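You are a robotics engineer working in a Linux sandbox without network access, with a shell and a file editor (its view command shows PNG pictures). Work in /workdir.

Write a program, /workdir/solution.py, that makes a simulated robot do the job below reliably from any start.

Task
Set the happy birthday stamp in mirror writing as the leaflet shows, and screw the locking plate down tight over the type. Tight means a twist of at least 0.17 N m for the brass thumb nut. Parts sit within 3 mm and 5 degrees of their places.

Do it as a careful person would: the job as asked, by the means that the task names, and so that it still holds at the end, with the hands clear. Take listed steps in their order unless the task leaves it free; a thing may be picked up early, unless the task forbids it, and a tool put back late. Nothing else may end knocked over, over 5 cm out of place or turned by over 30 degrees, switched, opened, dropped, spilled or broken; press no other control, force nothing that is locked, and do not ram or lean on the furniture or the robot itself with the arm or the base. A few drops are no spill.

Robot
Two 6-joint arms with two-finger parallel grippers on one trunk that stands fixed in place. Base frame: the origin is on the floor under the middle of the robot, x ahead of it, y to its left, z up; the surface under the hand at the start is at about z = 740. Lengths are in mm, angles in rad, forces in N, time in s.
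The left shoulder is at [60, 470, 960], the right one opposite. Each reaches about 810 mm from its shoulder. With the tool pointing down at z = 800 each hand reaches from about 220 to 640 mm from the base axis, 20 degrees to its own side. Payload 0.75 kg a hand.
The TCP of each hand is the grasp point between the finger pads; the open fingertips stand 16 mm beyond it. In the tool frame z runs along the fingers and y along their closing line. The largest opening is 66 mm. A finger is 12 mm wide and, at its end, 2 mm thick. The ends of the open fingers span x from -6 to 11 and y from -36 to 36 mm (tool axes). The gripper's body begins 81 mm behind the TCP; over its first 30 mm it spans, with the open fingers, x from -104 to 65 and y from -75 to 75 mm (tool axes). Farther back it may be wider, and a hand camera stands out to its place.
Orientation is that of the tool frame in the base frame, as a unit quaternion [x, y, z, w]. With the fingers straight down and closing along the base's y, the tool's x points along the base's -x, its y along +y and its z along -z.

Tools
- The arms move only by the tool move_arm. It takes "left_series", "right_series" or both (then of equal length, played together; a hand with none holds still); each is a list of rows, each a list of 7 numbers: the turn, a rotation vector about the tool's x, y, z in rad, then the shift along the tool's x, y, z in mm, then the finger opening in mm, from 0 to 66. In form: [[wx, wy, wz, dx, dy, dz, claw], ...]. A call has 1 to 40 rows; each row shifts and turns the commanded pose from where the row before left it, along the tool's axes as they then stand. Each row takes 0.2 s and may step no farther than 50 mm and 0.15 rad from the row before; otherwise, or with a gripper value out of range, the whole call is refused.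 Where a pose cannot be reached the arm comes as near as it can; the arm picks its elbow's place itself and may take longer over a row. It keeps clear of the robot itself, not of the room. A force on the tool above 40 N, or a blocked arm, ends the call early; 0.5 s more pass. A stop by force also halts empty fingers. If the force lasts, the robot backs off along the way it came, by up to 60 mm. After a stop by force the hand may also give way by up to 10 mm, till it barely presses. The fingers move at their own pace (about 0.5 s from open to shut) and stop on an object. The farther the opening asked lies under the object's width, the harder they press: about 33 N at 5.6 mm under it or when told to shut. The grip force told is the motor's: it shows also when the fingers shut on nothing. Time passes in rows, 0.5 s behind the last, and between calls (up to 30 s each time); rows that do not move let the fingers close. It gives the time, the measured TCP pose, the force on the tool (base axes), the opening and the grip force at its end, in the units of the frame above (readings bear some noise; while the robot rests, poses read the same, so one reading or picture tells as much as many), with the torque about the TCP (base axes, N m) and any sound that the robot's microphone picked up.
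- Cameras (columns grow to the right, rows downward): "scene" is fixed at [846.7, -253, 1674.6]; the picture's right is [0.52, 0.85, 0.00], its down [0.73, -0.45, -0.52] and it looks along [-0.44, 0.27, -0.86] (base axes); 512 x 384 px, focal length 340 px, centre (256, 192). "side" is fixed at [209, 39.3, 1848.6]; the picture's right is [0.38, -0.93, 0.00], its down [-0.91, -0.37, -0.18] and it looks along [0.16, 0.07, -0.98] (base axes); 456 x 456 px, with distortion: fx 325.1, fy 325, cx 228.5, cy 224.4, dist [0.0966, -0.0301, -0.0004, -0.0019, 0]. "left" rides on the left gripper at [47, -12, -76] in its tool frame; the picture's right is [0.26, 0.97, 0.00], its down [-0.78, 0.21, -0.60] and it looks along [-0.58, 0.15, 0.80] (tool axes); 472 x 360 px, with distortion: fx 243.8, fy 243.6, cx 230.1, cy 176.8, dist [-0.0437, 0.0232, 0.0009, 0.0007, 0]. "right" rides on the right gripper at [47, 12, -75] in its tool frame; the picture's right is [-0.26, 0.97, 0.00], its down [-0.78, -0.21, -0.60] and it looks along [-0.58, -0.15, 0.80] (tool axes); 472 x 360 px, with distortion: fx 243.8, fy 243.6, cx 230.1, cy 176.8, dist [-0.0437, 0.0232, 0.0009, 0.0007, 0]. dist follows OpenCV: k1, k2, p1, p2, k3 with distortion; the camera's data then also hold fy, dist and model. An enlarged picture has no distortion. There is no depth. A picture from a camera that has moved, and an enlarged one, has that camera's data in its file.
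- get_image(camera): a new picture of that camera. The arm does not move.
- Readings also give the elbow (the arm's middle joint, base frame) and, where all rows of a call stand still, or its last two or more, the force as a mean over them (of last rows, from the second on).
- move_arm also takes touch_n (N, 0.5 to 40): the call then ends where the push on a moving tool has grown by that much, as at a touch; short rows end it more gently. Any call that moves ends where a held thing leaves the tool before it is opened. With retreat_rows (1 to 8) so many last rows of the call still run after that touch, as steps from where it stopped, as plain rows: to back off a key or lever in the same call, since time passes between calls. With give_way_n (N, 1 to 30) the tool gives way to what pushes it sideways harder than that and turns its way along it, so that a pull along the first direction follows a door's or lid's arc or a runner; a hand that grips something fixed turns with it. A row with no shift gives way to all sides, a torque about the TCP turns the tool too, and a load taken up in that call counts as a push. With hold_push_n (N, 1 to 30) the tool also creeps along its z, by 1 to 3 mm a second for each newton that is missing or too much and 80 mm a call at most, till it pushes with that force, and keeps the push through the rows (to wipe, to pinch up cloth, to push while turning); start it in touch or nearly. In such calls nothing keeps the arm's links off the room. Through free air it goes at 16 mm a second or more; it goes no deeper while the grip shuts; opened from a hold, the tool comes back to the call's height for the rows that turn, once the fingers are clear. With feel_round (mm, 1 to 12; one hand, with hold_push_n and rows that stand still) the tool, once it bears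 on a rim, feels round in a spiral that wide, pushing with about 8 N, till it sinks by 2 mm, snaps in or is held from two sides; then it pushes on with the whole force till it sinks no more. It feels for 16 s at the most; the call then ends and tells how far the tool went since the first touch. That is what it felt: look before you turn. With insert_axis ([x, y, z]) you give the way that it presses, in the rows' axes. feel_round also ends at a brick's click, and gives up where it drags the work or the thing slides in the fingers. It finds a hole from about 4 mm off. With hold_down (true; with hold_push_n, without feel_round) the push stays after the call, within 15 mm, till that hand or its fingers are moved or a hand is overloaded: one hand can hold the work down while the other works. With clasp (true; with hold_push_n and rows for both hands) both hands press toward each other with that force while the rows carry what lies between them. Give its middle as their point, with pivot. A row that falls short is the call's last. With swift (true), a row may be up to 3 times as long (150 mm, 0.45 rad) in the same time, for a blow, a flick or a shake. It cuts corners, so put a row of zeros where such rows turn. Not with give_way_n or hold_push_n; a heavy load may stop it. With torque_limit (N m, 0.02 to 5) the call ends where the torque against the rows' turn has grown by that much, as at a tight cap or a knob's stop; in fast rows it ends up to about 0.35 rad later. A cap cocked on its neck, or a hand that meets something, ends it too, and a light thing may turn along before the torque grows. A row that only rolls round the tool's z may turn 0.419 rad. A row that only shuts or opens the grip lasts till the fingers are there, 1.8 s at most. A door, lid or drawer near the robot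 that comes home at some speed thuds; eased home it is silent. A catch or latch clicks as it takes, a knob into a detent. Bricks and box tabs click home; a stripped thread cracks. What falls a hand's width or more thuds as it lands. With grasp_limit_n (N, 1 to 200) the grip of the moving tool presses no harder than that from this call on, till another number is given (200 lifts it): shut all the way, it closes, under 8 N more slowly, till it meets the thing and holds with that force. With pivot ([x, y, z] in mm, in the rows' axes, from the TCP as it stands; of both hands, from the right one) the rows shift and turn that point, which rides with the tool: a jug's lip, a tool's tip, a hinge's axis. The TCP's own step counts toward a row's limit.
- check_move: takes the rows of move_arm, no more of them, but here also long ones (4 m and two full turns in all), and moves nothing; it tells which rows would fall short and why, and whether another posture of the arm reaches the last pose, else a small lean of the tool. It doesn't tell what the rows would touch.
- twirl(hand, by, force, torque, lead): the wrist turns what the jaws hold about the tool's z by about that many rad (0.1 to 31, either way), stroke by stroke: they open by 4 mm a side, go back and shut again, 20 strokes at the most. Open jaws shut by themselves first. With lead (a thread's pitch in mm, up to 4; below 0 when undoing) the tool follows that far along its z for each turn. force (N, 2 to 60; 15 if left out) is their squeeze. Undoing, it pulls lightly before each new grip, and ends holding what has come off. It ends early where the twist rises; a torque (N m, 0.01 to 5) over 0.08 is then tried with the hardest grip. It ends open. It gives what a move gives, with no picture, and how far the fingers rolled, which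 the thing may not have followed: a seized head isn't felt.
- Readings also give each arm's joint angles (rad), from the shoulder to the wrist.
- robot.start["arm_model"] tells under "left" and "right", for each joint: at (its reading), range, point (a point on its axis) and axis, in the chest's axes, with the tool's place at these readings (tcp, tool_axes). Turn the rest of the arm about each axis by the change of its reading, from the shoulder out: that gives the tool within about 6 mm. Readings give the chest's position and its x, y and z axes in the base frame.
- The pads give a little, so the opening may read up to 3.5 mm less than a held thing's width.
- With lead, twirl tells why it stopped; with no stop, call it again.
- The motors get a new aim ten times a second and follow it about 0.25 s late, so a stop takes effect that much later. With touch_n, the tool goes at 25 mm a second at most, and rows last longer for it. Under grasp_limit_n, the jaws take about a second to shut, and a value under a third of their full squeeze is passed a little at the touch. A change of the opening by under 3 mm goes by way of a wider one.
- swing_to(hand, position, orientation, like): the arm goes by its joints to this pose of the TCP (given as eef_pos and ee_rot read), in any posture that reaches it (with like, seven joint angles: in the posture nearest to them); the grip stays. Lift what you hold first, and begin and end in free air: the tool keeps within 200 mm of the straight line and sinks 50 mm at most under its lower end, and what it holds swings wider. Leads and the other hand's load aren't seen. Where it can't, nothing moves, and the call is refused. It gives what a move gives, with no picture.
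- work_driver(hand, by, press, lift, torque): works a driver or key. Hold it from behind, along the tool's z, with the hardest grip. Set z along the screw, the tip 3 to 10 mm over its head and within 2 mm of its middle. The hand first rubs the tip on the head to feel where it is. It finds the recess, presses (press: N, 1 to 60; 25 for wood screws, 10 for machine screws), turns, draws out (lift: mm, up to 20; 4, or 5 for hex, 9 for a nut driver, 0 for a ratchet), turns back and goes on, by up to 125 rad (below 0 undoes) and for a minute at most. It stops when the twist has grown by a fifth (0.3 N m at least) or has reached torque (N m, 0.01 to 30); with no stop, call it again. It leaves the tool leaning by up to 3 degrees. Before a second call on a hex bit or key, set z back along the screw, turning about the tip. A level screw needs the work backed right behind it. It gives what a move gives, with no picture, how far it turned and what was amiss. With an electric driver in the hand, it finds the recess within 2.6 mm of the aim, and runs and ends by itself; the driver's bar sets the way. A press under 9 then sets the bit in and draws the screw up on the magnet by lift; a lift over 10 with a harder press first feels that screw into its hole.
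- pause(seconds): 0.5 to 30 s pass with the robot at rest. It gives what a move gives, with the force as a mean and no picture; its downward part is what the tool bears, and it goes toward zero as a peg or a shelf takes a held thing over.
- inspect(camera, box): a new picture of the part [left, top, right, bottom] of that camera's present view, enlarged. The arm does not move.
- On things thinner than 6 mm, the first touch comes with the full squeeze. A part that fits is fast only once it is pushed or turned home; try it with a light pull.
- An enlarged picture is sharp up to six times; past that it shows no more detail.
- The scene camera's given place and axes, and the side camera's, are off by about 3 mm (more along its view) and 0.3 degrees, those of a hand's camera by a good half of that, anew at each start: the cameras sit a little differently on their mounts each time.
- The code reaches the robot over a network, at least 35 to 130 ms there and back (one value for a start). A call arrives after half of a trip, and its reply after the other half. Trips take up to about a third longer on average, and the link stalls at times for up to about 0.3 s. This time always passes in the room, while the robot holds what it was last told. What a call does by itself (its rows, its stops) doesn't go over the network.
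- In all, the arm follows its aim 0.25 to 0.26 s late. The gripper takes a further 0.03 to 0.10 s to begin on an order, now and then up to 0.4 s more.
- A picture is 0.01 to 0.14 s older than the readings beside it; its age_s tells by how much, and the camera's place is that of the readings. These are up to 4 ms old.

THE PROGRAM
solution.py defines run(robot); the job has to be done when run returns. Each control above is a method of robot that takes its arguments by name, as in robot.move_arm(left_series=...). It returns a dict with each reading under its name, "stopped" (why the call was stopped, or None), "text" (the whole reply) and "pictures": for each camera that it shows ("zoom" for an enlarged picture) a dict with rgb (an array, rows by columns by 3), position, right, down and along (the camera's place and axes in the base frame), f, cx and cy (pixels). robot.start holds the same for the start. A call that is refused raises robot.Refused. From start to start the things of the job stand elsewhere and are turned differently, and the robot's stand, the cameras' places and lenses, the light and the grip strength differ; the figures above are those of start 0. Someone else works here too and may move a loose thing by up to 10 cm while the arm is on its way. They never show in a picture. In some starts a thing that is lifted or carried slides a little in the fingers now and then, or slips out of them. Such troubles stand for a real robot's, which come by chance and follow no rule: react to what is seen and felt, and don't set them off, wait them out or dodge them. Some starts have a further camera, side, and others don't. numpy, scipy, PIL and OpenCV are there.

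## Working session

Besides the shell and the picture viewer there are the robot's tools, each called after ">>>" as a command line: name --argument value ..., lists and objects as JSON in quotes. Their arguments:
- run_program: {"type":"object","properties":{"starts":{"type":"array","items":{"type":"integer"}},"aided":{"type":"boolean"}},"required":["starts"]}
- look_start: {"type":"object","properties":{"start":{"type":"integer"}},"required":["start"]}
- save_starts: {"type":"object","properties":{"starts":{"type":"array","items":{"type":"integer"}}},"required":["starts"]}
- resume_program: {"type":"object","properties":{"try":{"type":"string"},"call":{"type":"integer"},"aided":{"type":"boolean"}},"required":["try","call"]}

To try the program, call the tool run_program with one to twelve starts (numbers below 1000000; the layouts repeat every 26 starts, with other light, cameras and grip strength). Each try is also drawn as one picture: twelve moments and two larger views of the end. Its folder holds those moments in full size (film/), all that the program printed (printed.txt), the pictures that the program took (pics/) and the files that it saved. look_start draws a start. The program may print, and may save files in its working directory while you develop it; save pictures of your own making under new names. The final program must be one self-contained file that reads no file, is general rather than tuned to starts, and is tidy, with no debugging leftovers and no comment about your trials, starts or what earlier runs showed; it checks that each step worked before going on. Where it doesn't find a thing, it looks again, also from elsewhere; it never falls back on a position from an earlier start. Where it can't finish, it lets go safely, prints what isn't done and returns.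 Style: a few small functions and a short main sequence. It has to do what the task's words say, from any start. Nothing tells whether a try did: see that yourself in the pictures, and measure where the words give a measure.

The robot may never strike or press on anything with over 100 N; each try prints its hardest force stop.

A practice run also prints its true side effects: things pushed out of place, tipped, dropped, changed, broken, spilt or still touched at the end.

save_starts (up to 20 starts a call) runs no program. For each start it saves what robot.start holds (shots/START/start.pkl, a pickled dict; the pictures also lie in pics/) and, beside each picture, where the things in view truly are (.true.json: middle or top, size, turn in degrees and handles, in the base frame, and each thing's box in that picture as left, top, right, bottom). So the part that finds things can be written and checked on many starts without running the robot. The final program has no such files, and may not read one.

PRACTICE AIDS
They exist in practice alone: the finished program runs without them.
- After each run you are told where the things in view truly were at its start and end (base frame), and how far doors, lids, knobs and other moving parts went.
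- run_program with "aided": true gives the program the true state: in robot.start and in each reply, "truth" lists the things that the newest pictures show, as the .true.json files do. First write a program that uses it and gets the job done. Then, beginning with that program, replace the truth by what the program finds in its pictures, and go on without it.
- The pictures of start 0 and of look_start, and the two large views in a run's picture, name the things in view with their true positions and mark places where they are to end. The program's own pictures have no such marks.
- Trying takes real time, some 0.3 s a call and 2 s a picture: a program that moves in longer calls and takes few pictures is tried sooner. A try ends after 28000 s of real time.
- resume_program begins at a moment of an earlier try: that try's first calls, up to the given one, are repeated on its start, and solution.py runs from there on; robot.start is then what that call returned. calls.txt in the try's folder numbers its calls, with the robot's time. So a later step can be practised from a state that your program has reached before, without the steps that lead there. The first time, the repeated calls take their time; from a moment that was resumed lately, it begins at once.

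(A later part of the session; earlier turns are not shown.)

```bash
cd /workdir; ls; wc -l src/*.py
```

```text
an1.py
an10.py
an11.py
an12.py
an13.py
an14.py
an15.py
an16.py
an17.py
an18.py
an19.py
an2.py
an20.py
an21.py
an22.py
an23.py
an24.py
an25.py
an26.py
an27.py
an28.py
an29.py
an3.py
an30.py
an31.py
an32.py
an4.py
an5.py
an6.py
an7.py
an8.py
an9.py
bposes.pkl
cal.pkl
ck.py
data.pkl
dbg.py
dev.py
ed.py
faces.pkl
lg.sh
lib
lint.py
log.txt
main.py
main_std.py
mk.sh
mock.py
mont.py
o1.txt
o2.txt
off.py
pics
plantest.py
points.pkl
res18_1.pkl
res18_26.pkl
res18_29.pkl
res18_36.pkl
res18_38.pkl
res18_41.pkl
res18_42.pkl
runs
sh.py
shots
solution.py
src
start0
v
   55 src/a_geom.py
  259 src/b_vision.py
   59 src/c_things.py
  188 src/d_arm.py
   83 src/e_calib.py
   57 src/f_find.py
  195 src/g_world.py
  151 src/h_plan.py
  358 src/i_skills.py
  171 src/j_main.py
 1576 total
```

```bash
cd /workdir; cat src/a_geom.py src/c_things.py src/d_arm.py
```

```text
import contextlib
import itertools

import cv2
import numpy as np
from scipy.optimize import least_squares
from scipy.spatial.transform import Rotation

X, Y, Z = np.eye(3)
DOWN = np.diag([-1.0, 1.0, -1.0])
rad, norm = np.radians, np.linalg.norm


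# ---------------------------------------------------------------- poses (4 x 4, mm)

def rot(vector):
    return cv2.Rodrigues(np.asarray(vector, float))[0]


def frame(turn=np.eye(3), place=(0, 0, 0)):
    pose = np.eye(4)
    pose[:3, :3], pose[:3, 3] = turn, place
    return pose


def shift(*place):
    return frame(place=place)


def spin(vector):
    return frame(rot(vector))


def inv(pose):
    return frame(pose[:3, :3].T, -pose[:3, :3].T @ pose[:3, 3])


def apply(pose, points):
    return np.asarray(points, float) @ pose[:3, :3].T + pose[:3, 3]


def twist(step):
    return frame(rot(step[3:]), step[:3])


def untwist(pose):
    turn = pose[:3, :3]
    sine = (turn - turn.T)[[2, 0, 1], [1, 2, 0]] / 2
    angle = np.arctan2(norm(sine), (np.trace(turn) - 1) / 2)
    vector = sine / np.sinc(angle / np.pi) if angle < 3 else cv2.Rodrigues(turn.copy())[0].ravel()
    return np.r_[pose[:3, 3], vector]


def heading(pose):
    return np.arctan2(pose[1, 0], pose[0, 0])


# ---------------------------------------------------------------- the things

TABLE, BOARD = 740, 749
FLOOR, RIM, PLATE_SEAT, NUT_SEAT, STUD_TOP = 12, 17, 19, 23, 38        # heights in the holder
LEAST, FIRM = 0.26, 0.31        # N m as the wrist reads them, friction included: tight if held for long, or if held at all
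LEAFLET_STEPS = [["leaf", "flower", "H", "A", "P"], ["P", "Y", "flower", "leaf"], ["B", "I", "R", "T"], ["H", "D", "A", "Y"]]
POCKETS = [((n - 1) * 8.4 - i * 16.8, y) for n, y in ((9, 16.8), (8, -16.8)) for i in range(n)]
STUDS = (112, -112)
STROKES = {
    "P": [[(4, -5), (4, 5), (-1.5, 5), (-3.5, 3.7), (-3.5, 0.7), (-1.5, -0.5), (4, -0.5)]],
    "Y": [[(-4, 5), (0, -0.2), (4, 5)], [(0, -0.2), (0, -5)]],
    "B": [[(-1.5, 0.3), (-4, -1.3), (-4, -3.4), (-2, -5), (4, -5), (4, 5), (-1.5, 5), (-3.2, 3.6), (-3.2, 1.5), (-1.5, 0.3),
           (4, 0.3)]],
    "I": [[(-2.6, 5), (2.6, 5)], [(0, 5), (0, -5)], [(-2.6, -5), (2.6, -5)]],
    "H": [[(-4, -5), (-4, 5)], [(4, -5), (4, 5)], [(-4, 0), (4, 0)]],
    "A": [[(-4.1, -5), (0, 5), (4.1, -5)], [(-2.7, -2), (2.7, -2)]],
    "R": [[(4, -5), (4, 5), (-1.5, 5), (-3.5, 3.7), (-3.5, 0.8), (-1.5, -0.4), (4, -0.4)], [(-0.3, -0.5), (-4, -5)]],
    "T": [[(-4, 5), (4, 5)], [(0, 5), (0, -5)]],
    "D": [[(4, -5), (4, 5), (-0.5, 5), (-4, 2.3), (-4, -2.3), (-0.5, -5), (4, -5)]],
    "leaf": [[(x * (1 - y * y / 25), y) for y in range(-5, 6)] for x in (-2.6, -1.2, 1.2, 2.6)],
    "flower": [[(x, y)] + [(x + u, y + v) for u, v, _ in circle(1, 0)] for x, y, _ in circle(3.5, 0, n=12)[1::2] + [(0, 0, 0)]]}
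INKS = {"flower": (0.5, -1, 0.4), "leaf": (-1, 0.7, -0.1)}        # how their colours stand out, in log RGB
SYMMETRIC = ("H", "I", "leaf", "flower")

TYPE_BOXES = np.array([[(-6.9, -10.85, 0), (6.9, 10.85, 5.9)], [(-6.9, -7.4, 5.9), (6.9, 7.4, 29.6)],
                       [(-6.1, -6.6, 29.6), (6.1, 6.6, 31.6)]])
TYPE_LINES = box_lines(TYPE_BOXES[1]) + rectangle(-6.1, 6.1, -6.6, 6.6, 31.6)
TYPE = Shape(box_lines(TYPE_BOXES[0]) + TYPE_LINES, TYPE_BOXES, 1.5)
NUT = Shape([line for z in (0, 10) for line in loop(circle(12.6, z, n=40)) + loop(circle(4.1, z, n=14))],
            [[(-x, -y, 0), (x, y, 10)] for x, y, _ in circle(12.6, 0, n=24)[1:6]], 3)
PLATE_TOP = (rectangle(-126, 126, -29, 29, 4) + rectangle(-76, 76, -29, 29, 4)[1::2]
             + [((-76, y, 4), (76, y, 4)) for y in (-24.9, -8.7, 8.7, 24.9)])
PLATE_BOXES = np.array([[(-126, -29, 0), (-76.2, 29, 4)], [(76.2, -29, 0), (126, 29, 4)], [(-126, -8.7, 0), (126, 8.7, 4)],
                        [(-126, 24.9, 0), (126, 29, 4)], [(-126, -29, 0), (126, -24.9, 4)]])
PLATE = Shape(PLATE_TOP + rectangle(-126, 126, -29, 29, 0) + [line for x in STUDS for line in loop(circle(3.9, 4, x, 8))],
              PLATE_BOXES, (5, 3, 3))
WORK_BOARD = Shape(rectangle(-160, 160, -340, 340, 0), [[(-160, -340, -9), (160, 340, 0)]], 8)
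LEAFLET = Shape(rectangle(0, 297, -210, 210, 0) + rectangle(197, 229, 73, 194, 0) + rectangle(27, 60, -195, -73, 0)
                + rectangle(104, 140, 83, 200, 0), [[(0, -210, -3), (297, 210, 0)]], 6)


def stamp_with(parts):
    """The holder with the parts that are in it. The few edges across its length are marked more densely."""
    lines = rectangle(-127, 127, -34.6, 34.6, RIM)[1:]
    boxes = [[(-127, -34.6, 0), (127, 34.6, RIM)]] + [[(x - 3, -3, RIM), (x + 3, 3, STUD_TOP)] for x in STUDS]
    stripe, free = rectangle(-99.2, 99.2, -34, -29.8, RIM + 0.5), set(POCKETS)
    for part in parts:
        place = part.pose[:3, 3]
        boxes += list(part.shape.boxes + place)
        free = {pocket for pocket in free if norm(place[:2] - pocket) > 1}
        lines += [line + place for line in (PLATE_TOP if part.shape is PLATE else TYPE_LINES)]
    signed = [(b, a) for y in (16.8, -16.8) for a, b in rectangle(-127, 127, y - 11.6, y + 11.6, RIM)[::2]]
    signed += [(b, a) for x, y in sorted(free) for a, b in rectangle(x - 7.65, x + 7.65, y - 11.6, y + 11.6, RIM)[1::2]]
    return Shape(lines, boxes, (7, 3, 6), signed + stripe + stripe[1::2] * 4)


HOLDER = stamp_with([])


# ---------------------------------------------------------------- the arms

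JOINTS = [0, 1, 3, 4, 5, 6]
LINKS = np.array([(0, 0, 0), (59.55, 0, 300), (0, 0, 300), (0, 0, 0), (0, 0, 0), (0, 0, 199.7)])
SAG = np.array([0, 4.1, 3, 12, 8, 0]) * 1e-5           # rad per mm of the hand's lever
STRAIGHTEST = 0.375                                    # the least elbow reading that the arm follows well
FRICTION = np.array([4.7, 11.6, 6.7, 1.3, 1.2, 6.5]) * 1e-3


def quaternion(pose):
    vector = untwist(pose)[3:]
    return [*map(float, vector * np.sinc(norm(vector) / 2 / np.pi) / 2), float(np.cos(norm(vector) / 2))]


class Arm:
    """One arm. Poses are true ones: `offset` and `mount` hold what calibration found."""

    def __init__(self, robot, name):
        model = robot.start["arm_model"][name]
        self.robot, self.name, self.side = robot, name, 1 if name == "right" else -1
        self.shoulder = np.add(model["point"][1], np.round(robot.start["chest position"]))
        self.limits = np.array(model["range"])[JOINTS].T
        self.offset, self.way, self.claw, self.parked = np.zeros(6), np.zeros(6), 66, False
        self.read(robot.start)
        self.aim, self.lens = self.joints, robot.start["pictures"][name]
        self.mount = self.nominal_mount = inv(self.pose) @ camera_pose(self.lens)
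        self.normal = np.tile(np.eye(2) * 2, (6, 1, 1))
        self.moment = 2 * np.c_[SAG * 300, FRICTION]

    def read(self, reply):
        self.joints = np.array(reply[self.name + "_joint angles"])[JOINTS]
        self.gap, self.pose = reply[self.name + "_finger_gap"], self.chain(self.joints + self.offset)[0]
        self.torque = -self.chain(self.joints)[0][:3, 2] @ reply[self.name + "_wrist_torque"]
        return reply

    def chain(self, joints):
        """The tool's pose, and each joint's axis and place."""
        turn, place, axes, places = np.eye(3), self.shoulder, [], []
        for angle, axis, link in zip(joints, (Z * self.side, Y, Y, Z * self.side, Y, Z * self.side), LINKS):
            axes.append(turn @ axis)
            places.append(place)
            turn = turn @ rot(axis * angle)
            place = place + turn @ link
        return frame(turn, place), np.array(axes), np.array(places)

    def solutions(self, poses):
        """The joint readings for many tool poses, and the room left: mm of reach, or centiradians of a joint."""
        wrist, upper = poses[:, :3, 3] - LINKS[5, 2] * poses[:, :3, 2] - self.shoulder, norm(LINKS[1])
        span, crook = norm(wrist, axis=1), np.arctan2(LINKS[1, 0], LINKS[1, 2])
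        reach = norm(upper * Z + rot(Y * (STRAIGHTEST + self.offset[2] - crook)) @ LINKS[2])
        waist, bend = np.arctan2(wrist[:, 1], wrist[:, 0]), np.arccos((np.minimum(span, reach) ** 2 - upper ** 2 - 9e4) / (600 * upper))
        lift = np.arccos(wrist[:, 2] / span) - np.arctan2(300 * np.sin(bend), upper + 300 * np.cos(bend))
        hand = Rotation.from_euler("ZY", np.c_[waist, lift + bend]).inv().as_matrix() @ poses[:, :3, :3]
        joints = np.c_[self.side * waist, lift - crook, bend + crook, self.side * np.arctan2(hand[:, 1, 2], hand[:, 0, 2]),
                       np.arccos(hand[:, 2, 2]), self.side * np.arctan2(hand[:, 2, 1], -hand[:, 2, 0])] - self.offset
        angles = np.c_[joints - self.limits[0], self.limits[1] - joints, 1.8 - abs(joints[:, 3]), joints[:, 4] - 0.25]
        return joints, np.c_[reach - span, span - 130, 100 * angles - 3].min(1)

    def solve(self, pose, margin=1):
        joints, room = self.solutions(pose[None])
        return joints[0] if room[0] > margin else None

    def drag(self, joints):
        """What pulls each joint off its aim: the hand's lever and the way it last turned."""
        pose, axes, places = self.chain(joints)
        return np.c_[np.cross(axes, apply(pose, -110 * Z) - places)[:, 2] / 300, self.way]

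    def gains(self):
        return np.linalg.solve(self.normal, self.moment[..., None])[..., 0]

    def play(self, aims, claw=None, **options):
        """Sends joint aims as rows, one row each unless it is too long."""
        self.claw, self.parked, rows = self.claw if claw is None else claw, False, []
        for start, end in zip([self.aim, *aims], aims):
            step = untwist(inv(self.chain(start)[0]) @ self.chain(end)[0])
            n = 1 + int(max(norm(step[:3]) / 48, norm(step[3:]) / (0.145 if any((end - start)[:5]) else 0.41)))
            rows += [[*(np.r_[step[3:], rot(-step[3:] * k / n) @ step[:3]] / n).round(7).tolist(), self.claw] for k in range(n)]
        self.aim = aims[-1]
        for i in range(0, len(rows), 40):
            reply = self.read(self.robot.move_arm(**{self.name + "_series": rows[i:i + 40]}, **options))
            if reply["stopped"]:
                say("stopped", reply["stopped"])
                self.way = np.zeros(6)
                self.aim = self.joints + (self.drag(self.joints) * self.gains()).sum(1)
                self.resync()
                break
        return reply

    def follow(self, path, claw=None, pace=40, **options):
        """Goes through joint readings, easing out, with aims that allow for sag and friction."""
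        path = np.array([self.joints, *path])
        fine = np.concatenate([np.linspace(a, b, 4, endpoint=False) for a, b in zip(path, path[1:])] + [path[-1:]])
        poses = [self.chain(joints)[0] for joints in fine]
        steps = np.array([untwist(inv(a) @ b) for a, b in zip(poses, poses[1:])])
        rows = np.r_[0, np.cumsum(np.maximum(norm(steps[:, :3], axis=1) / pace, norm(steps[:, 3:], axis=1) / 0.125))]
        ease = min(1, rows[-1]) * np.array([0.4, 0.1, 0])
        marks = np.r_[np.linspace(0, max(rows[-1] - 1, 0), int(np.ceil(rows[-1])))[1:], rows[-1] - ease]
        gains, anchor, aims = self.gains(), self.joints.copy(), []
        for joints in np.array([np.interp(marks, rows, column) for column in fine.T]).T:
            turning = abs(joints - anchor) > 0.002
            self.way[turning], anchor[turning] = np.sign(joints - anchor)[turning], joints[turning]
            if not aims:
                aims.append(self.joints + (self.drag(self.joints) * gains).sum(1))
            aims.append(joints + (self.drag(joints) * gains).sum(1))
        reply = self.play(aims, claw, **options)
        if not reply["stopped"] and pace >= 40 and abs(self.joints - path[-1]).max() > 0.022:
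            say("resync", (self.joints - path[-1]) * 1e3)
            self.resync()
        elif not reply["stopped"] and pace >= 40:
            drag = self.drag(self.joints) * (abs(path[-1] - path[-2]) > 0.01)[:, None]
            self.normal += drag[:, :, None] * drag[:, None]
            self.moment += drag * (self.aim - self.joints)[:, None]
        return reply

    def straight(self, start, end):
        """Joint readings along the straight line between two tool poses, as far as it is in reach."""
        step = untwist(inv(start) @ end)
        n = 1 + int(max(norm(step[:3]) / 12, norm(step[3:]) / 0.1))
        joints, room = self.solutions(np.array([start @ twist(step * k / n) for k in range(1, n + 1)]))
        return list(joints[room > -8]) or [self.joints]

    def line(self, pose, claw=None, pace=15, **options):
        return self.follow(self.straight(self.pose, pose), claw, pace, **options)

    def rates(self, point):
        """How a point on the tool shifts and turns with each joint."""
        _, axes, places = self.chain(self.joints + self.offset)
        return np.c_[np.cross(axes, point - places), axes].T

    def trim(self, point, step, turn=0.0, sink=0.0):
        """Joint changes that move a point on the tool sideways and turn it, by the wrist, and sink it, by the shoulder."""
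        rates, change = self.rates(point), np.zeros(6)
        change[1] = -sink / rates[2, 1]
        change[3:] = np.linalg.solve(rates[[0, 1, 5], 3:], np.r_[step[:2], turn] - rates[[0, 1, 5], 1] * change[1])
        return np.clip(change, -0.08, 0.08)

    def wiggle_down(self, point, miss, turn, depth, radius, sway):
        """Moves a point on the tool by `miss`, then presses it `depth` deeper while the wrist circles for the opening."""
        start = self.aim + self.trim(point, miss, turn, -miss[2])
        start[1] += (1 - self.way[1]) * self.gains()[1, 1]
        self.way[1], sink, aims = 1, self.trim(point, 0 * X, 0, depth), [(self.aim + start) / 2, start]
        for k in range(15):
            size, share = min(1, (k + 2) / 8, (14 - k) / 2), np.full(6, k / 14)
            share[1] = min(1, (k + 1) * 1.7 / depth)
            aims.append(start + sink * share + size * self.trim(point, rot(Z * k * 1.05) @ X * radius, sway * np.sin(k * 1.7)))
        return self.play(aims)

    def rolled(self):
        return self.aim[5] * self.side

    def roll(self, angle, step, claw, **options):
        """Sets the fingers, then turns the last joint alone to `angle`, counted clockwise from above."""
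        change = (angle - self.rolled()) * self.side
        turns = np.linspace(0, change, 1 + int(np.ceil(abs(change) / step)))
        return self.play([self.aim + np.eye(6)[5] * turn for turn in turns], claw, **options)

    def resync(self):
        """Sets the commanded pose anew, as rows only tell its changes."""
        pose, like = self.chain(self.aim)[0], np.insert(self.aim, 2, 0).tolist()
        with contextlib.suppress(self.robot.Refused):
            self.read(self.robot.swing_to(hand=self.name, position=pose[:3, 3].tolist(), orientation=quaternion(pose), like=like))

    def grip(self, claw, **options):
        return self.play([self.aim] * 2, claw, **options)

    def look(self, point, zoom):
        """An enlarged picture round a point, with the fingers masked."""
        camera = self.pose @ self.mount
        reply = self.robot.inspect(camera=self.name, box=zoom_box(self.lens, camera, point, zoom))
        view = View(reply["pictures"]["zoom"], camera)
        for side, part in itertools.product((1, -1), FINGER):
            view.hide(apply(self.pose, (part + Y * (self.gap / 2 + 0.3)) * [1, side, 1]))
        return view

    def vantage(self, point, distance, yaw=0.0):
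        """The steepest pose in reach from which the camera sees a point above the fingers."""
        home = np.cross(Z, self.shoulder - point)
        for lean in rad(np.arange(0, 70, 5)):
            turn = rot(home / norm(home) * lean) @ rot(Z * yaw) @ np.array([Y, X, -Z])
            pose = frame(turn, point) @ shift(0, 0, -distance) @ spin(-0.4 * X) @ inv(self.mount)
            if self.solve(pose, 8) is not None:
                return pose
        return None

    def home(self):
        return frame(DOWN, self.shoulder + [200, -40 * self.side, 40])
```

```bash
cd /workdir; cat src/g_world.py src/h_plan.py
```

```text
# ---------------------------------------------------------------- what lies where

class GaveUp(Exception):
    pass


class Thing:
    def __init__(self, shape, pose, name=None):
        self.shape, self.pose, self.name, self.score = shape, pose, name, 0

    def middle(self):
        return apply(self.pose, self.shape.middle)

    def corners(self):
        return apply(self.pose, self.shape.corners)


class Relief:
    """The height of what stands on the table, on a 1 mm grid: as it is, and widened by 2, 6 and 20 mm."""

    def __init__(self, solids):
        height = np.full((1600, 1100), TABLE, "i2")
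        for corners in sorted(solids, key=lambda corners: corners[:, 2].max()):
            hull = cv2.convexHull(np.round((corners[:, :2] + [0, 800]) * 8).astype("i4"))
            cv2.fillConvexPoly(height, hull, round(corners[:, 2].max()), shift=3)
        self.maps = [cv2.dilate(height, np.ones((2 * margin + 1,) * 2)) for margin in (0, 2, 5, 20)]

    def depth(self, points, margin):
        """How deep the deepest of the points is in it."""
        column, row = np.moveaxis(np.clip(points[..., :2] + [0.5, 800.5], 0, [1099, 1599]).astype(int), -1, 0)
        return (self.maps[margin][row, column] - points[..., 2]).max(-1)


class Bench:
    """All that is known of the work. `things` are the loose parts, `placed` those that are in the holder."""

    def __init__(self, robot):
        self.robot, self.arms = robot, [Arm(robot, name) for name in ("right", "left")]
        self.things, self.placed, self.load, self.stamp, self.known = [], [], None, HOLDER, 0
        self.holder = self.board = self.leaflet = self.battens = self.lost = None

    def place(self, part):
        self.placed.append(part)
        self.stamp = stamp_with([part for part in self.placed if part.shape is not NUT])

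    def count(self):
        """How many of the types and nuts are accounted for."""
        return min(sum(thing.shape is not PLATE for thing in self.things + self.placed), len(POCKETS) + len(STUDS))

    def ground(self, point):
        if (abs(apply(inv(self.holder), point)[:2]) < (127, 34)).all():
            return BOARD + (NUT_SEAT if any(part.shape is PLATE for part in self.placed) else RIM)
        return BOARD if (abs(apply(inv(self.board), point)[:2]) < (160, 340)).all() else TABLE

    def relief(self, without=None):
        solids = [corners_of([(0, -700, 0), (190, 700, 850)]), apply(self.board, WORK_BOARD.corners)]
        solids += [apply(self.leaflet, corners_of([(x, -215, 0), (x + 9, 215, 0)])) for x in range(0, 297, 9)]
        solids += [apply(self.battens, corners_of([(x - 6, -44, -8), (x + 6, 44, 0)])) for x in (-90, 90)]
        for thing in [Thing(self.stamp, self.holder)] + [t for t in self.things if t is not without]:
            solids += list(thing.corners().reshape(-1, 8, 3))
        return Relief(solids)

    def park(self, but=None):
        for arm in self.arms:
            if arm is not but and not arm.parked:
                self.fly(arm, arm.home())
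                arm.parked = True

    def travel(self, arm, pose, claw=None):
        """Takes a hand to a pose in free air; the other arm goes home first."""
        self.park(arm)
        return self.fly(arm, pose, claw)

    def fly(self, arm, pose, claw=None):
        """Moves an arm by its joints, lifted over all that is in the way."""
        relief, points = self.relief(), hand_points(np.array([20.0]), 23)[0]
        if self.load and self.load[0] is arm:
            points = np.r_[points, apply(self.load[1].pose, np.r_[self.load[1].shape.points, self.load[1].shape.corners])]
        end = arm.solutions(pose[None])[0][0]
        path = np.linspace(arm.joints, end, 2 + int(abs(end - arm.joints).max() / 0.08))
        for joints in path:
            for _ in range(4):
                hand = apply(arm.chain(joints + arm.offset)[0], points)
                lack = max(relief.depth(hand, 3) + 12, BOARD + 45 - hand[:, 2].min())
                joints[1] -= max(lack, 0) / norm(hand[0, :2] - arm.shoulder[:2])
        return arm.follow([*path, end], claw)

    def look_at(self, arm, point, zoom):
        """A hand's picture, in which the holder and what is in it block the sight."""
        view = arm.look(point, zoom)
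        view.blocks = [(self.holder, self.stamp.boxes)]
        return view

    def update(self, thing, view, score, pose):
        score += view.focal / norm(pose[:3, 3] - view.pose[:3, 3]) / 10
        if thing.shape is TYPE:
            sure, name, turned = read_glyph(view, pose)
            if sure > 0.62 and abs(turned[:3, 0] @ pose[:3, 0]) > 0.5:
                thing.name, thing.pose, thing.score = name, turned, score
                return
            if thing.name and pose[:3, 0] @ thing.pose[:3, 0] < 0:
                pose = pose @ spin(Z * np.pi)
        if score > thing.score:
            thing.pose, thing.score = pose @ shift(0, 0, 10) @ spin(X * np.pi) if thing.shape is NUT and pose[2, 2] < 0 else pose, score

    def enter(self, view, pixel):
        """Enters the type or nut near a pixel, if there is one, and masks it in the picture."""
        point = view.on_level(pixel, BOARD + 10)
        sight = view.pose[:3, 3] - point
        if apply(inv(self.board), point)[0] < -215 or sight[2] < 0.45 * norm(sight) or not view.clear(pixel[None])[0]:
            return False
        score, shape, pose = identify(view, pixel, self.ground(point), 18)
        if score < 0.36 + 0.06 * (self.ground(point) > BOARD):
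            return False
        middle = apply(pose, shape.middle)
        if any(norm(middle - apply(self.holder, part.middle())) < 12 for part in self.placed):
            return False
        near = [t for t in self.things if t.shape is shape and norm((t.middle() - middle)[:2]) < 13]
        if not near:
            near = [Thing(shape, pose, "nut" if shape is NUT else None)]
            self.things += near
        self.update(near[0], view, score, pose)
        view.cover(shape, pose, 1.2)
        return True

    def observe(self, view):
        """Enters the types and nuts that a picture shows beside the large things."""
        scale, tried = view.focal / norm(view.on_level(view.size / 2, BOARD) - view.pose[:3, 3]), []
        for _ in range(2):
            clear = view.open.copy()
            for shape, pose in [(self.stamp, self.holder), (LEAFLET, self.leaflet @ shift(12, 0, 0)), (PLATE, self.battens)]:
                view.hide(apply(pose, shape.corners * [1.03, 1.1 if shape is not LEAFLET else 1, 1]))
            spots = [spot for spot in view.spots(min(scale, 3))[:12] if all(norm(spot - other) > 3 * scale for other in tried)]
            view.open, tried = clear, tried + spots
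            if not sum(self.enter(view, spot) for spot in spots):
                break
        note("observe", view, [(t.shape, t.pose) for t in self.things])

    def view_from_above(self, point, distance, zoom, yaw=0.0):
        """A picture of a place by the nearer hand, or None if neither gets there."""
        for arm in sorted(self.arms, key=lambda arm: norm(arm.shoulder - point)):
            pose = arm.vantage(point, distance, yaw)
            if pose is not None:
                self.travel(arm, pose, None if self.load else 66)
                return self.look_at(arm, point, zoom)
        return None

    def visit(self, point, yaw=0.0):
        view = self.view_from_above(point, 300, 2.4, yaw)
        if view:
            self.observe(view)

    def comb(self, pose, shape):
        """Looks for a part that lies on or against the holder or the plate."""
        for x in (-64, 64):
            view = self.view_from_above(apply(pose, (x, 0, 15)), 230, 2.2, heading(pose) % np.pi - np.pi / 2)
            if view:
                for part in self.placed:
                    if part.shape is not PLATE:
                        view.cover(part.shape, self.holder @ part.pose, 1.2)
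                for u, y in itertools.product(range(x - 56, x + 57, 28), (-42, -14, 14, 42)):
                    self.enter(view, view.project(apply(pose, (u, y, shape.corners[0, 2] + 15))))
                note("comb", view, [(t.shape, t.pose) for t in self.things])

    def look_round(self, done):
        """Looks at more and more places, from where a part was last seen outward, until `done()`."""
        tiles = sorted(self.tiles(), key=lambda tile: norm(tile - self.lost))
        looks = [(self.visit, point) for point in [self.lost] + tiles]
        looks.insert(1 if norm(self.lost - self.holder[:3, 3]) < 170 else 5, (self.comb, self.holder, HOLDER))
        looks.insert(6, (self.comb, self.battens, PLATE))
        for look, *place in looks + [(self.visit, tile + (45, 60, 0), 1.2) for tile in tiles]:
            if done():
                return
            say("look round", look.__name__)
            look(*place)

    def locate(self, shape, guess, name):
        """Looks from several sides for the holder or the plate, which is no longer where it was."""
        for yaw in (0, 1.2, -1.2):
            view = self.view_from_above(guess[:3, 3], 320, 1.2, yaw)
            if view:
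                view.blocks = view.blocks if shape is PLATE else []
                score, seen = anywhere(shape, view, guess[:3, 3], np.arange(0, 360, 2.5), 130)
                note("locate", view, [(shape, seen)], score)
                say("locate", name, score, deg(seen))
                if score > 0.4:
                    return fit(shape, view, seen, (6, 6, 6, 0.05, 0.05, 0.05))[1]
        raise GaveUp(f"the {name} is not to be seen")

    def tiles(self):
        """Places that cover the table, in an order that is quick to go through."""
        return [apply(self.board, (x, side * y, 15)) for side in (-1, 1) for i, y in enumerate((410, 245, 80))
                for x in (-145, -25, 95, 215)[::(-1) ** i]]


# ---------------------------------------------------------------- grasps and plans

HOVER = 42
FINGER_POINTS = np.array([(x, side, side * k, 16 - up, 2 + 0.29 * min(up, 64)) for up in np.r_[0:30:2.5, 30:96:8]
                          for x in np.linspace(-4 - 0.16 * up, 7.5 + 0.27 * up, 4) for side in (1, -1) for k in (0, 0.5, 1)])
BODY_POINTS = np.array([(x, y, z) for x in np.linspace(-104, 65, 14) for y in np.linspace(-75, 75, 13) for z in (-77, -125)
                        if z > -100 or abs(y) == 75 or x in (-104, 65)])


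def hand_points(widths, play):
    """Points on the hand, for each width, while the fingers open from it by `play` a side."""
    x, side, share, z, thick = FINGER_POINTS.T
    y = side * (widths[:, None] / 2 - 0.6) + share * (np.minimum(play, 33.6 - widths[:, None] / 2) + thick)
    fingers = np.stack(np.broadcast_arrays(x, y, z), -1)
    return np.concatenate([fingers, np.broadcast_to(BODY_POINTS, (len(widths), *BODY_POINTS.shape))], 1)


class Grasps:
    """Ways to hold a thing: the tool's pose on it, its width there, a cost, and a further cost for fitting it so."""

    def __init__(self, entries):
        point, closing, approach, depth, along, self.widths, self.costs, self.final = map(np.array, zip(*entries))
        self.poses = np.array([frame(np.c_[np.cross(c, a), c, a], p) @ shift(-x, 0, d - 16)
                               for p, c, a, d, x in zip(point, closing, approach, depth, along)])


def leaning(closing, degrees):
    return rot(closing * rad(degrees)) @ -Z


def tip_depth(reach, degrees):
    """How far the tips go past a point if their lower corner is to be `reach` below it."""
    return (reach - 5.75 * abs(np.sin(rad(degrees)))) / np.cos(rad(degrees))


GRASPS = {
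    TYPE: Grasps([(23 * Z, c, leaning(c, a), depth, 2.2 + x, 14 + abs(c[1]), (8 - depth) / 4 + abs(x) / 10,
                   (a / 20) ** 2 + max(0, a - 5) / 2 if c[1] and abs(a) <= 40 and depth > 4 else np.inf)
                  for c in (X, -X, Y, -Y) for a in range(-130, 131, 10) for depth in (8, 5, 2)
                  for x in ((0, -2, 2) if c[1] and abs(a) <= 30 else (0,))]
                 + [(16.6 * Z, c, rot(Z * rad(a)) @ X, depth, 2.2, 33.3, 4 - depth / 4, np.inf)
                    for c in (Z, -Z) for a in range(0, 360, 15) for depth in (5, 2)]),
    NUT: Grasps([(5 * Z, c, leaning(c, a), tip_depth(3.6, a), 0.0, 25.2, 0, (a / 4) ** 2 if abs(a) <= 20 else np.inf)
                 for c in np.array(circle(1, 0, n=24)) for a in (0, 10, -10, 20, -20, 30, -30, 42, -42, 55, -55)]),
    PLATE: Grasps([((x, 0, 2), c, leaning(c, a), tip_depth(4.5, a), 1.7, 58, 0, (x / 15) ** 2 if abs(x) < 50 else np.inf)
                   for c in (Y, -Y) for a in range(-55, 56, 5) for x in (0, 15, -15, 30, -30, 45, -45, 65, -65, 114, -114)])}


def backed(tool):
    """The pose from which a tool comes in along its fingers."""
    return tool @ shift(0, 0, HOVER / tool[2, 2])


def strain(bench, relief, tools, widths, play):
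    """For each arm, the cost of bringing the hand to each of the poses and opening it there: reach, lean and clearance."""
    tilt, roll = np.arccos(np.clip(-tools[:, 2, 2], -1, 1)), np.arcsin(np.clip(tools[:, 2, 1], -1, 1))
    room = np.array([np.minimum(*(arm.solutions(shift(0, 0, up) @ tools)[1] for up in (0, HOVER))) for arm in bench.arms])
    costs = np.where((room > 2) & (tilt < 1.1) & (abs(roll) < 0.45), np.maximum(25 - room, 0) ** 2 / 150, np.inf)
    k = np.flatnonzero(np.isfinite(costs).any(0))
    points = hand_points(widths[k], play) @ tools[k, :3, :3].transpose(0, 2, 1) + tools[k, None, :3, 3]
    hit, close, near = (relief.depth(points, margin) for margin in range(3))
    costs[:, k] += 30 * np.clip(hit, 0, 4) + 2 * np.clip(close + 1, 0, 1.5) + 0.4 * np.clip(near + 2.5, 0, 2.5)
    return costs + (tilt / 0.5) ** 2 + (roll / 0.15) ** 2


def rate(bench, relief, shape, pose, play, slack=0):
    """The cost of each grasp, for each arm, on a thing at a pose, and the tool's poses; `slack` turns these by some degrees."""
    grasps = GRASPS[shape]
    tools = pose @ grasps.poses
    tips, turn = tools[:, :3, 3] + 12 * tools[:, :3, 2], spin(Z * rad(slack))
    tools = turn @ tools
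    tools[:, :3, 3] += tips - apply(turn, tips)
    return strain(bench, relief, tools, grasps.widths, play) + grasps.costs + (slack / 8) ** 2, tools


def standing(shape, turn, point):
    """A thing's pose with its middle over a point and its lowest corner at that point's height."""
    return frame(turn, point - Z * ((shape.corners - shape.middle) @ turn[2]).min()) @ shift(*-shape.middle)


def free_spots(bench, relief):
    """Free places on the board: the best for both arms, and for each of them."""
    grid = apply(bench.board, [(x, y, 0) for x in range(-130, 131, 10) for y in range(-310, 311, 10)])
    ring = np.array(circle(14, 0) + circle(26, 10))
    grid = grid[relief.depth(grid[:, None] + ring * [0.3, 0.3, 0], 3) < 1]
    crowd = 25 * (relief.depth(grid[:, None] + ring * [1, 1, 0] + 12 * Z, 3) > 0)
    spans = np.array([norm(grid[:, :2] - arm.shoulder[:2], axis=1) for arm in bench.arms])
    spots = []
    for cost in (spans.max(0), spans.max(0), *np.maximum(spans, 440)):
        taken = sum(1000 * (norm(grid - spot, axis=1) < 45) for spot in spots)
        spots.append(grid[np.argmin(cost + crowd + taken + spans.max(0) / 20)])
    return spots


def plan(bench, thing, goals):
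    """The next move that brings a thing toward one of the goals, or upright if there is none.

    Gives cost, arm, the tool's pose for taking it, the grasp's number, where to put it, and whether that is a goal.
    """
    relief, shape = bench.relief(thing), thing.shape
    lowest = min(thing.corners(), key=lambda corner: corner[2])
    drop = bench.ground(lowest) - lowest[2] if shape is not PLATE else 0
    drop *= abs(drop) < 12
    ways = [rate(bench, relief, shape, shift(0, 0, drop) @ thing.pose, 10, slack) for slack in (0, 12, -12, 24, -24)[:3 if shape is PLATE else 5]]
    here = np.min([costs for costs, _ in ways], 0)
    stops = [(goal, rate(bench, relief, shape, goal, 5.5)[0] + GRASPS[shape].final, 0) for goal in goals]

    def cheapest(costs, stops):
        return min(((costs + there).min() + rest, i) for i, (_, there, rest) in enumerate(stops)) if stops else (0, 0)

    def waypoints():
        if shape is PLATE:
            poses = [bench.battens @ shift(x, y, 0) @ spin(Z * yaw) for x, y, yaw in
                     itertools.product((-24, 0, 24), (-27, -14, 0, 14, 27), (-0.24, -0.12, 0, 0.12, 0.24))]
            yield [pose for pose in poses if relief.depth(apply(pose, PLATE.points), 2) < 2], 22
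            return
        for turn, enough in [(np.eye(3), 16), (level_turn(thing.pose[:3, :3]), 60)][:1 + (shape is TYPE)]:
            yield [standing(shape, rot(Z * yaw) @ turn, spot) for spot in free_spots(bench, relief)
                   for yaw in rad(np.arange(0, 360, 30 if shape is TYPE else 360))], enough

    for poses, enough in waypoints():
        if stops and cheapest(here, stops)[0] < enough:
            break
        ratings = [rate(bench, relief, shape, pose, 8)[0] for pose in poses]
        stops += [(pose, costs, 8 + cheapest(costs, stops)[0]) for pose, costs in zip(poses, ratings)]
    cost, i = cheapest(here, stops)
    arm, k = np.unravel_index(np.argmin(here + stops[i][1]), here.shape)
    tools = min(ways, key=lambda way: way[0][arm, k])[1]
    return cost, bench.arms[arm], shift(0, 0, -drop) @ tools[k], k, stops[i][0], i < len(goals)


def level_turn(turn):
    """The way of lying flat that is nearest to a type's orientation."""
    return max((rot(rad(tilt)) for tilt in (90 * Y, -90 * Y, 98 * X, -98 * X)), key=lambda flat: flat[2] @ turn[2])


def resting_place(bench, wanted):
    """Where to set the load down as it really sits in the fingers: the pose to bring it to, and the one it will settle in."""
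    arm, load = bench.load
    relief, shape, hinge = bench.relief(), load.shape, load.pose[1, :3]
    places = [(0, wanted[:3, :3], apply(wanted, shape.middle) * [1, 1, 0] + BOARD * Z)]
    turns = [(4, wanted[:3, :3])] + [(40, rot(rad(tilt))) for tilt in (90 * Y, -90 * Y, 98 * X, -98 * X) if shape is TYPE]
    places += [(cost, rot(Z * yaw) @ turn, spot) for spot in free_spots(bench, relief) for cost, turn in turns
               for yaw in rad(np.arange(0, 360, 30))]
    costs, poses, settled = zip(*[(cost + abs(lean) / 2, standing(shape, turn @ rot(hinge * rad(lean)), spot), standing(shape, turn, spot))
                                  for cost, turn, spot in places for lean in (0, 7, -7, 14, -14)])
    costs += strain(bench, relief, np.array(poses) @ inv(load.pose), np.full(len(poses), arm.gap + 1), 8)[bench.arms.index(arm)]
    say("  rest", np.argmin(costs), costs.min())
    return poses[np.argmin(costs)], settled[np.argmin(costs)]
```

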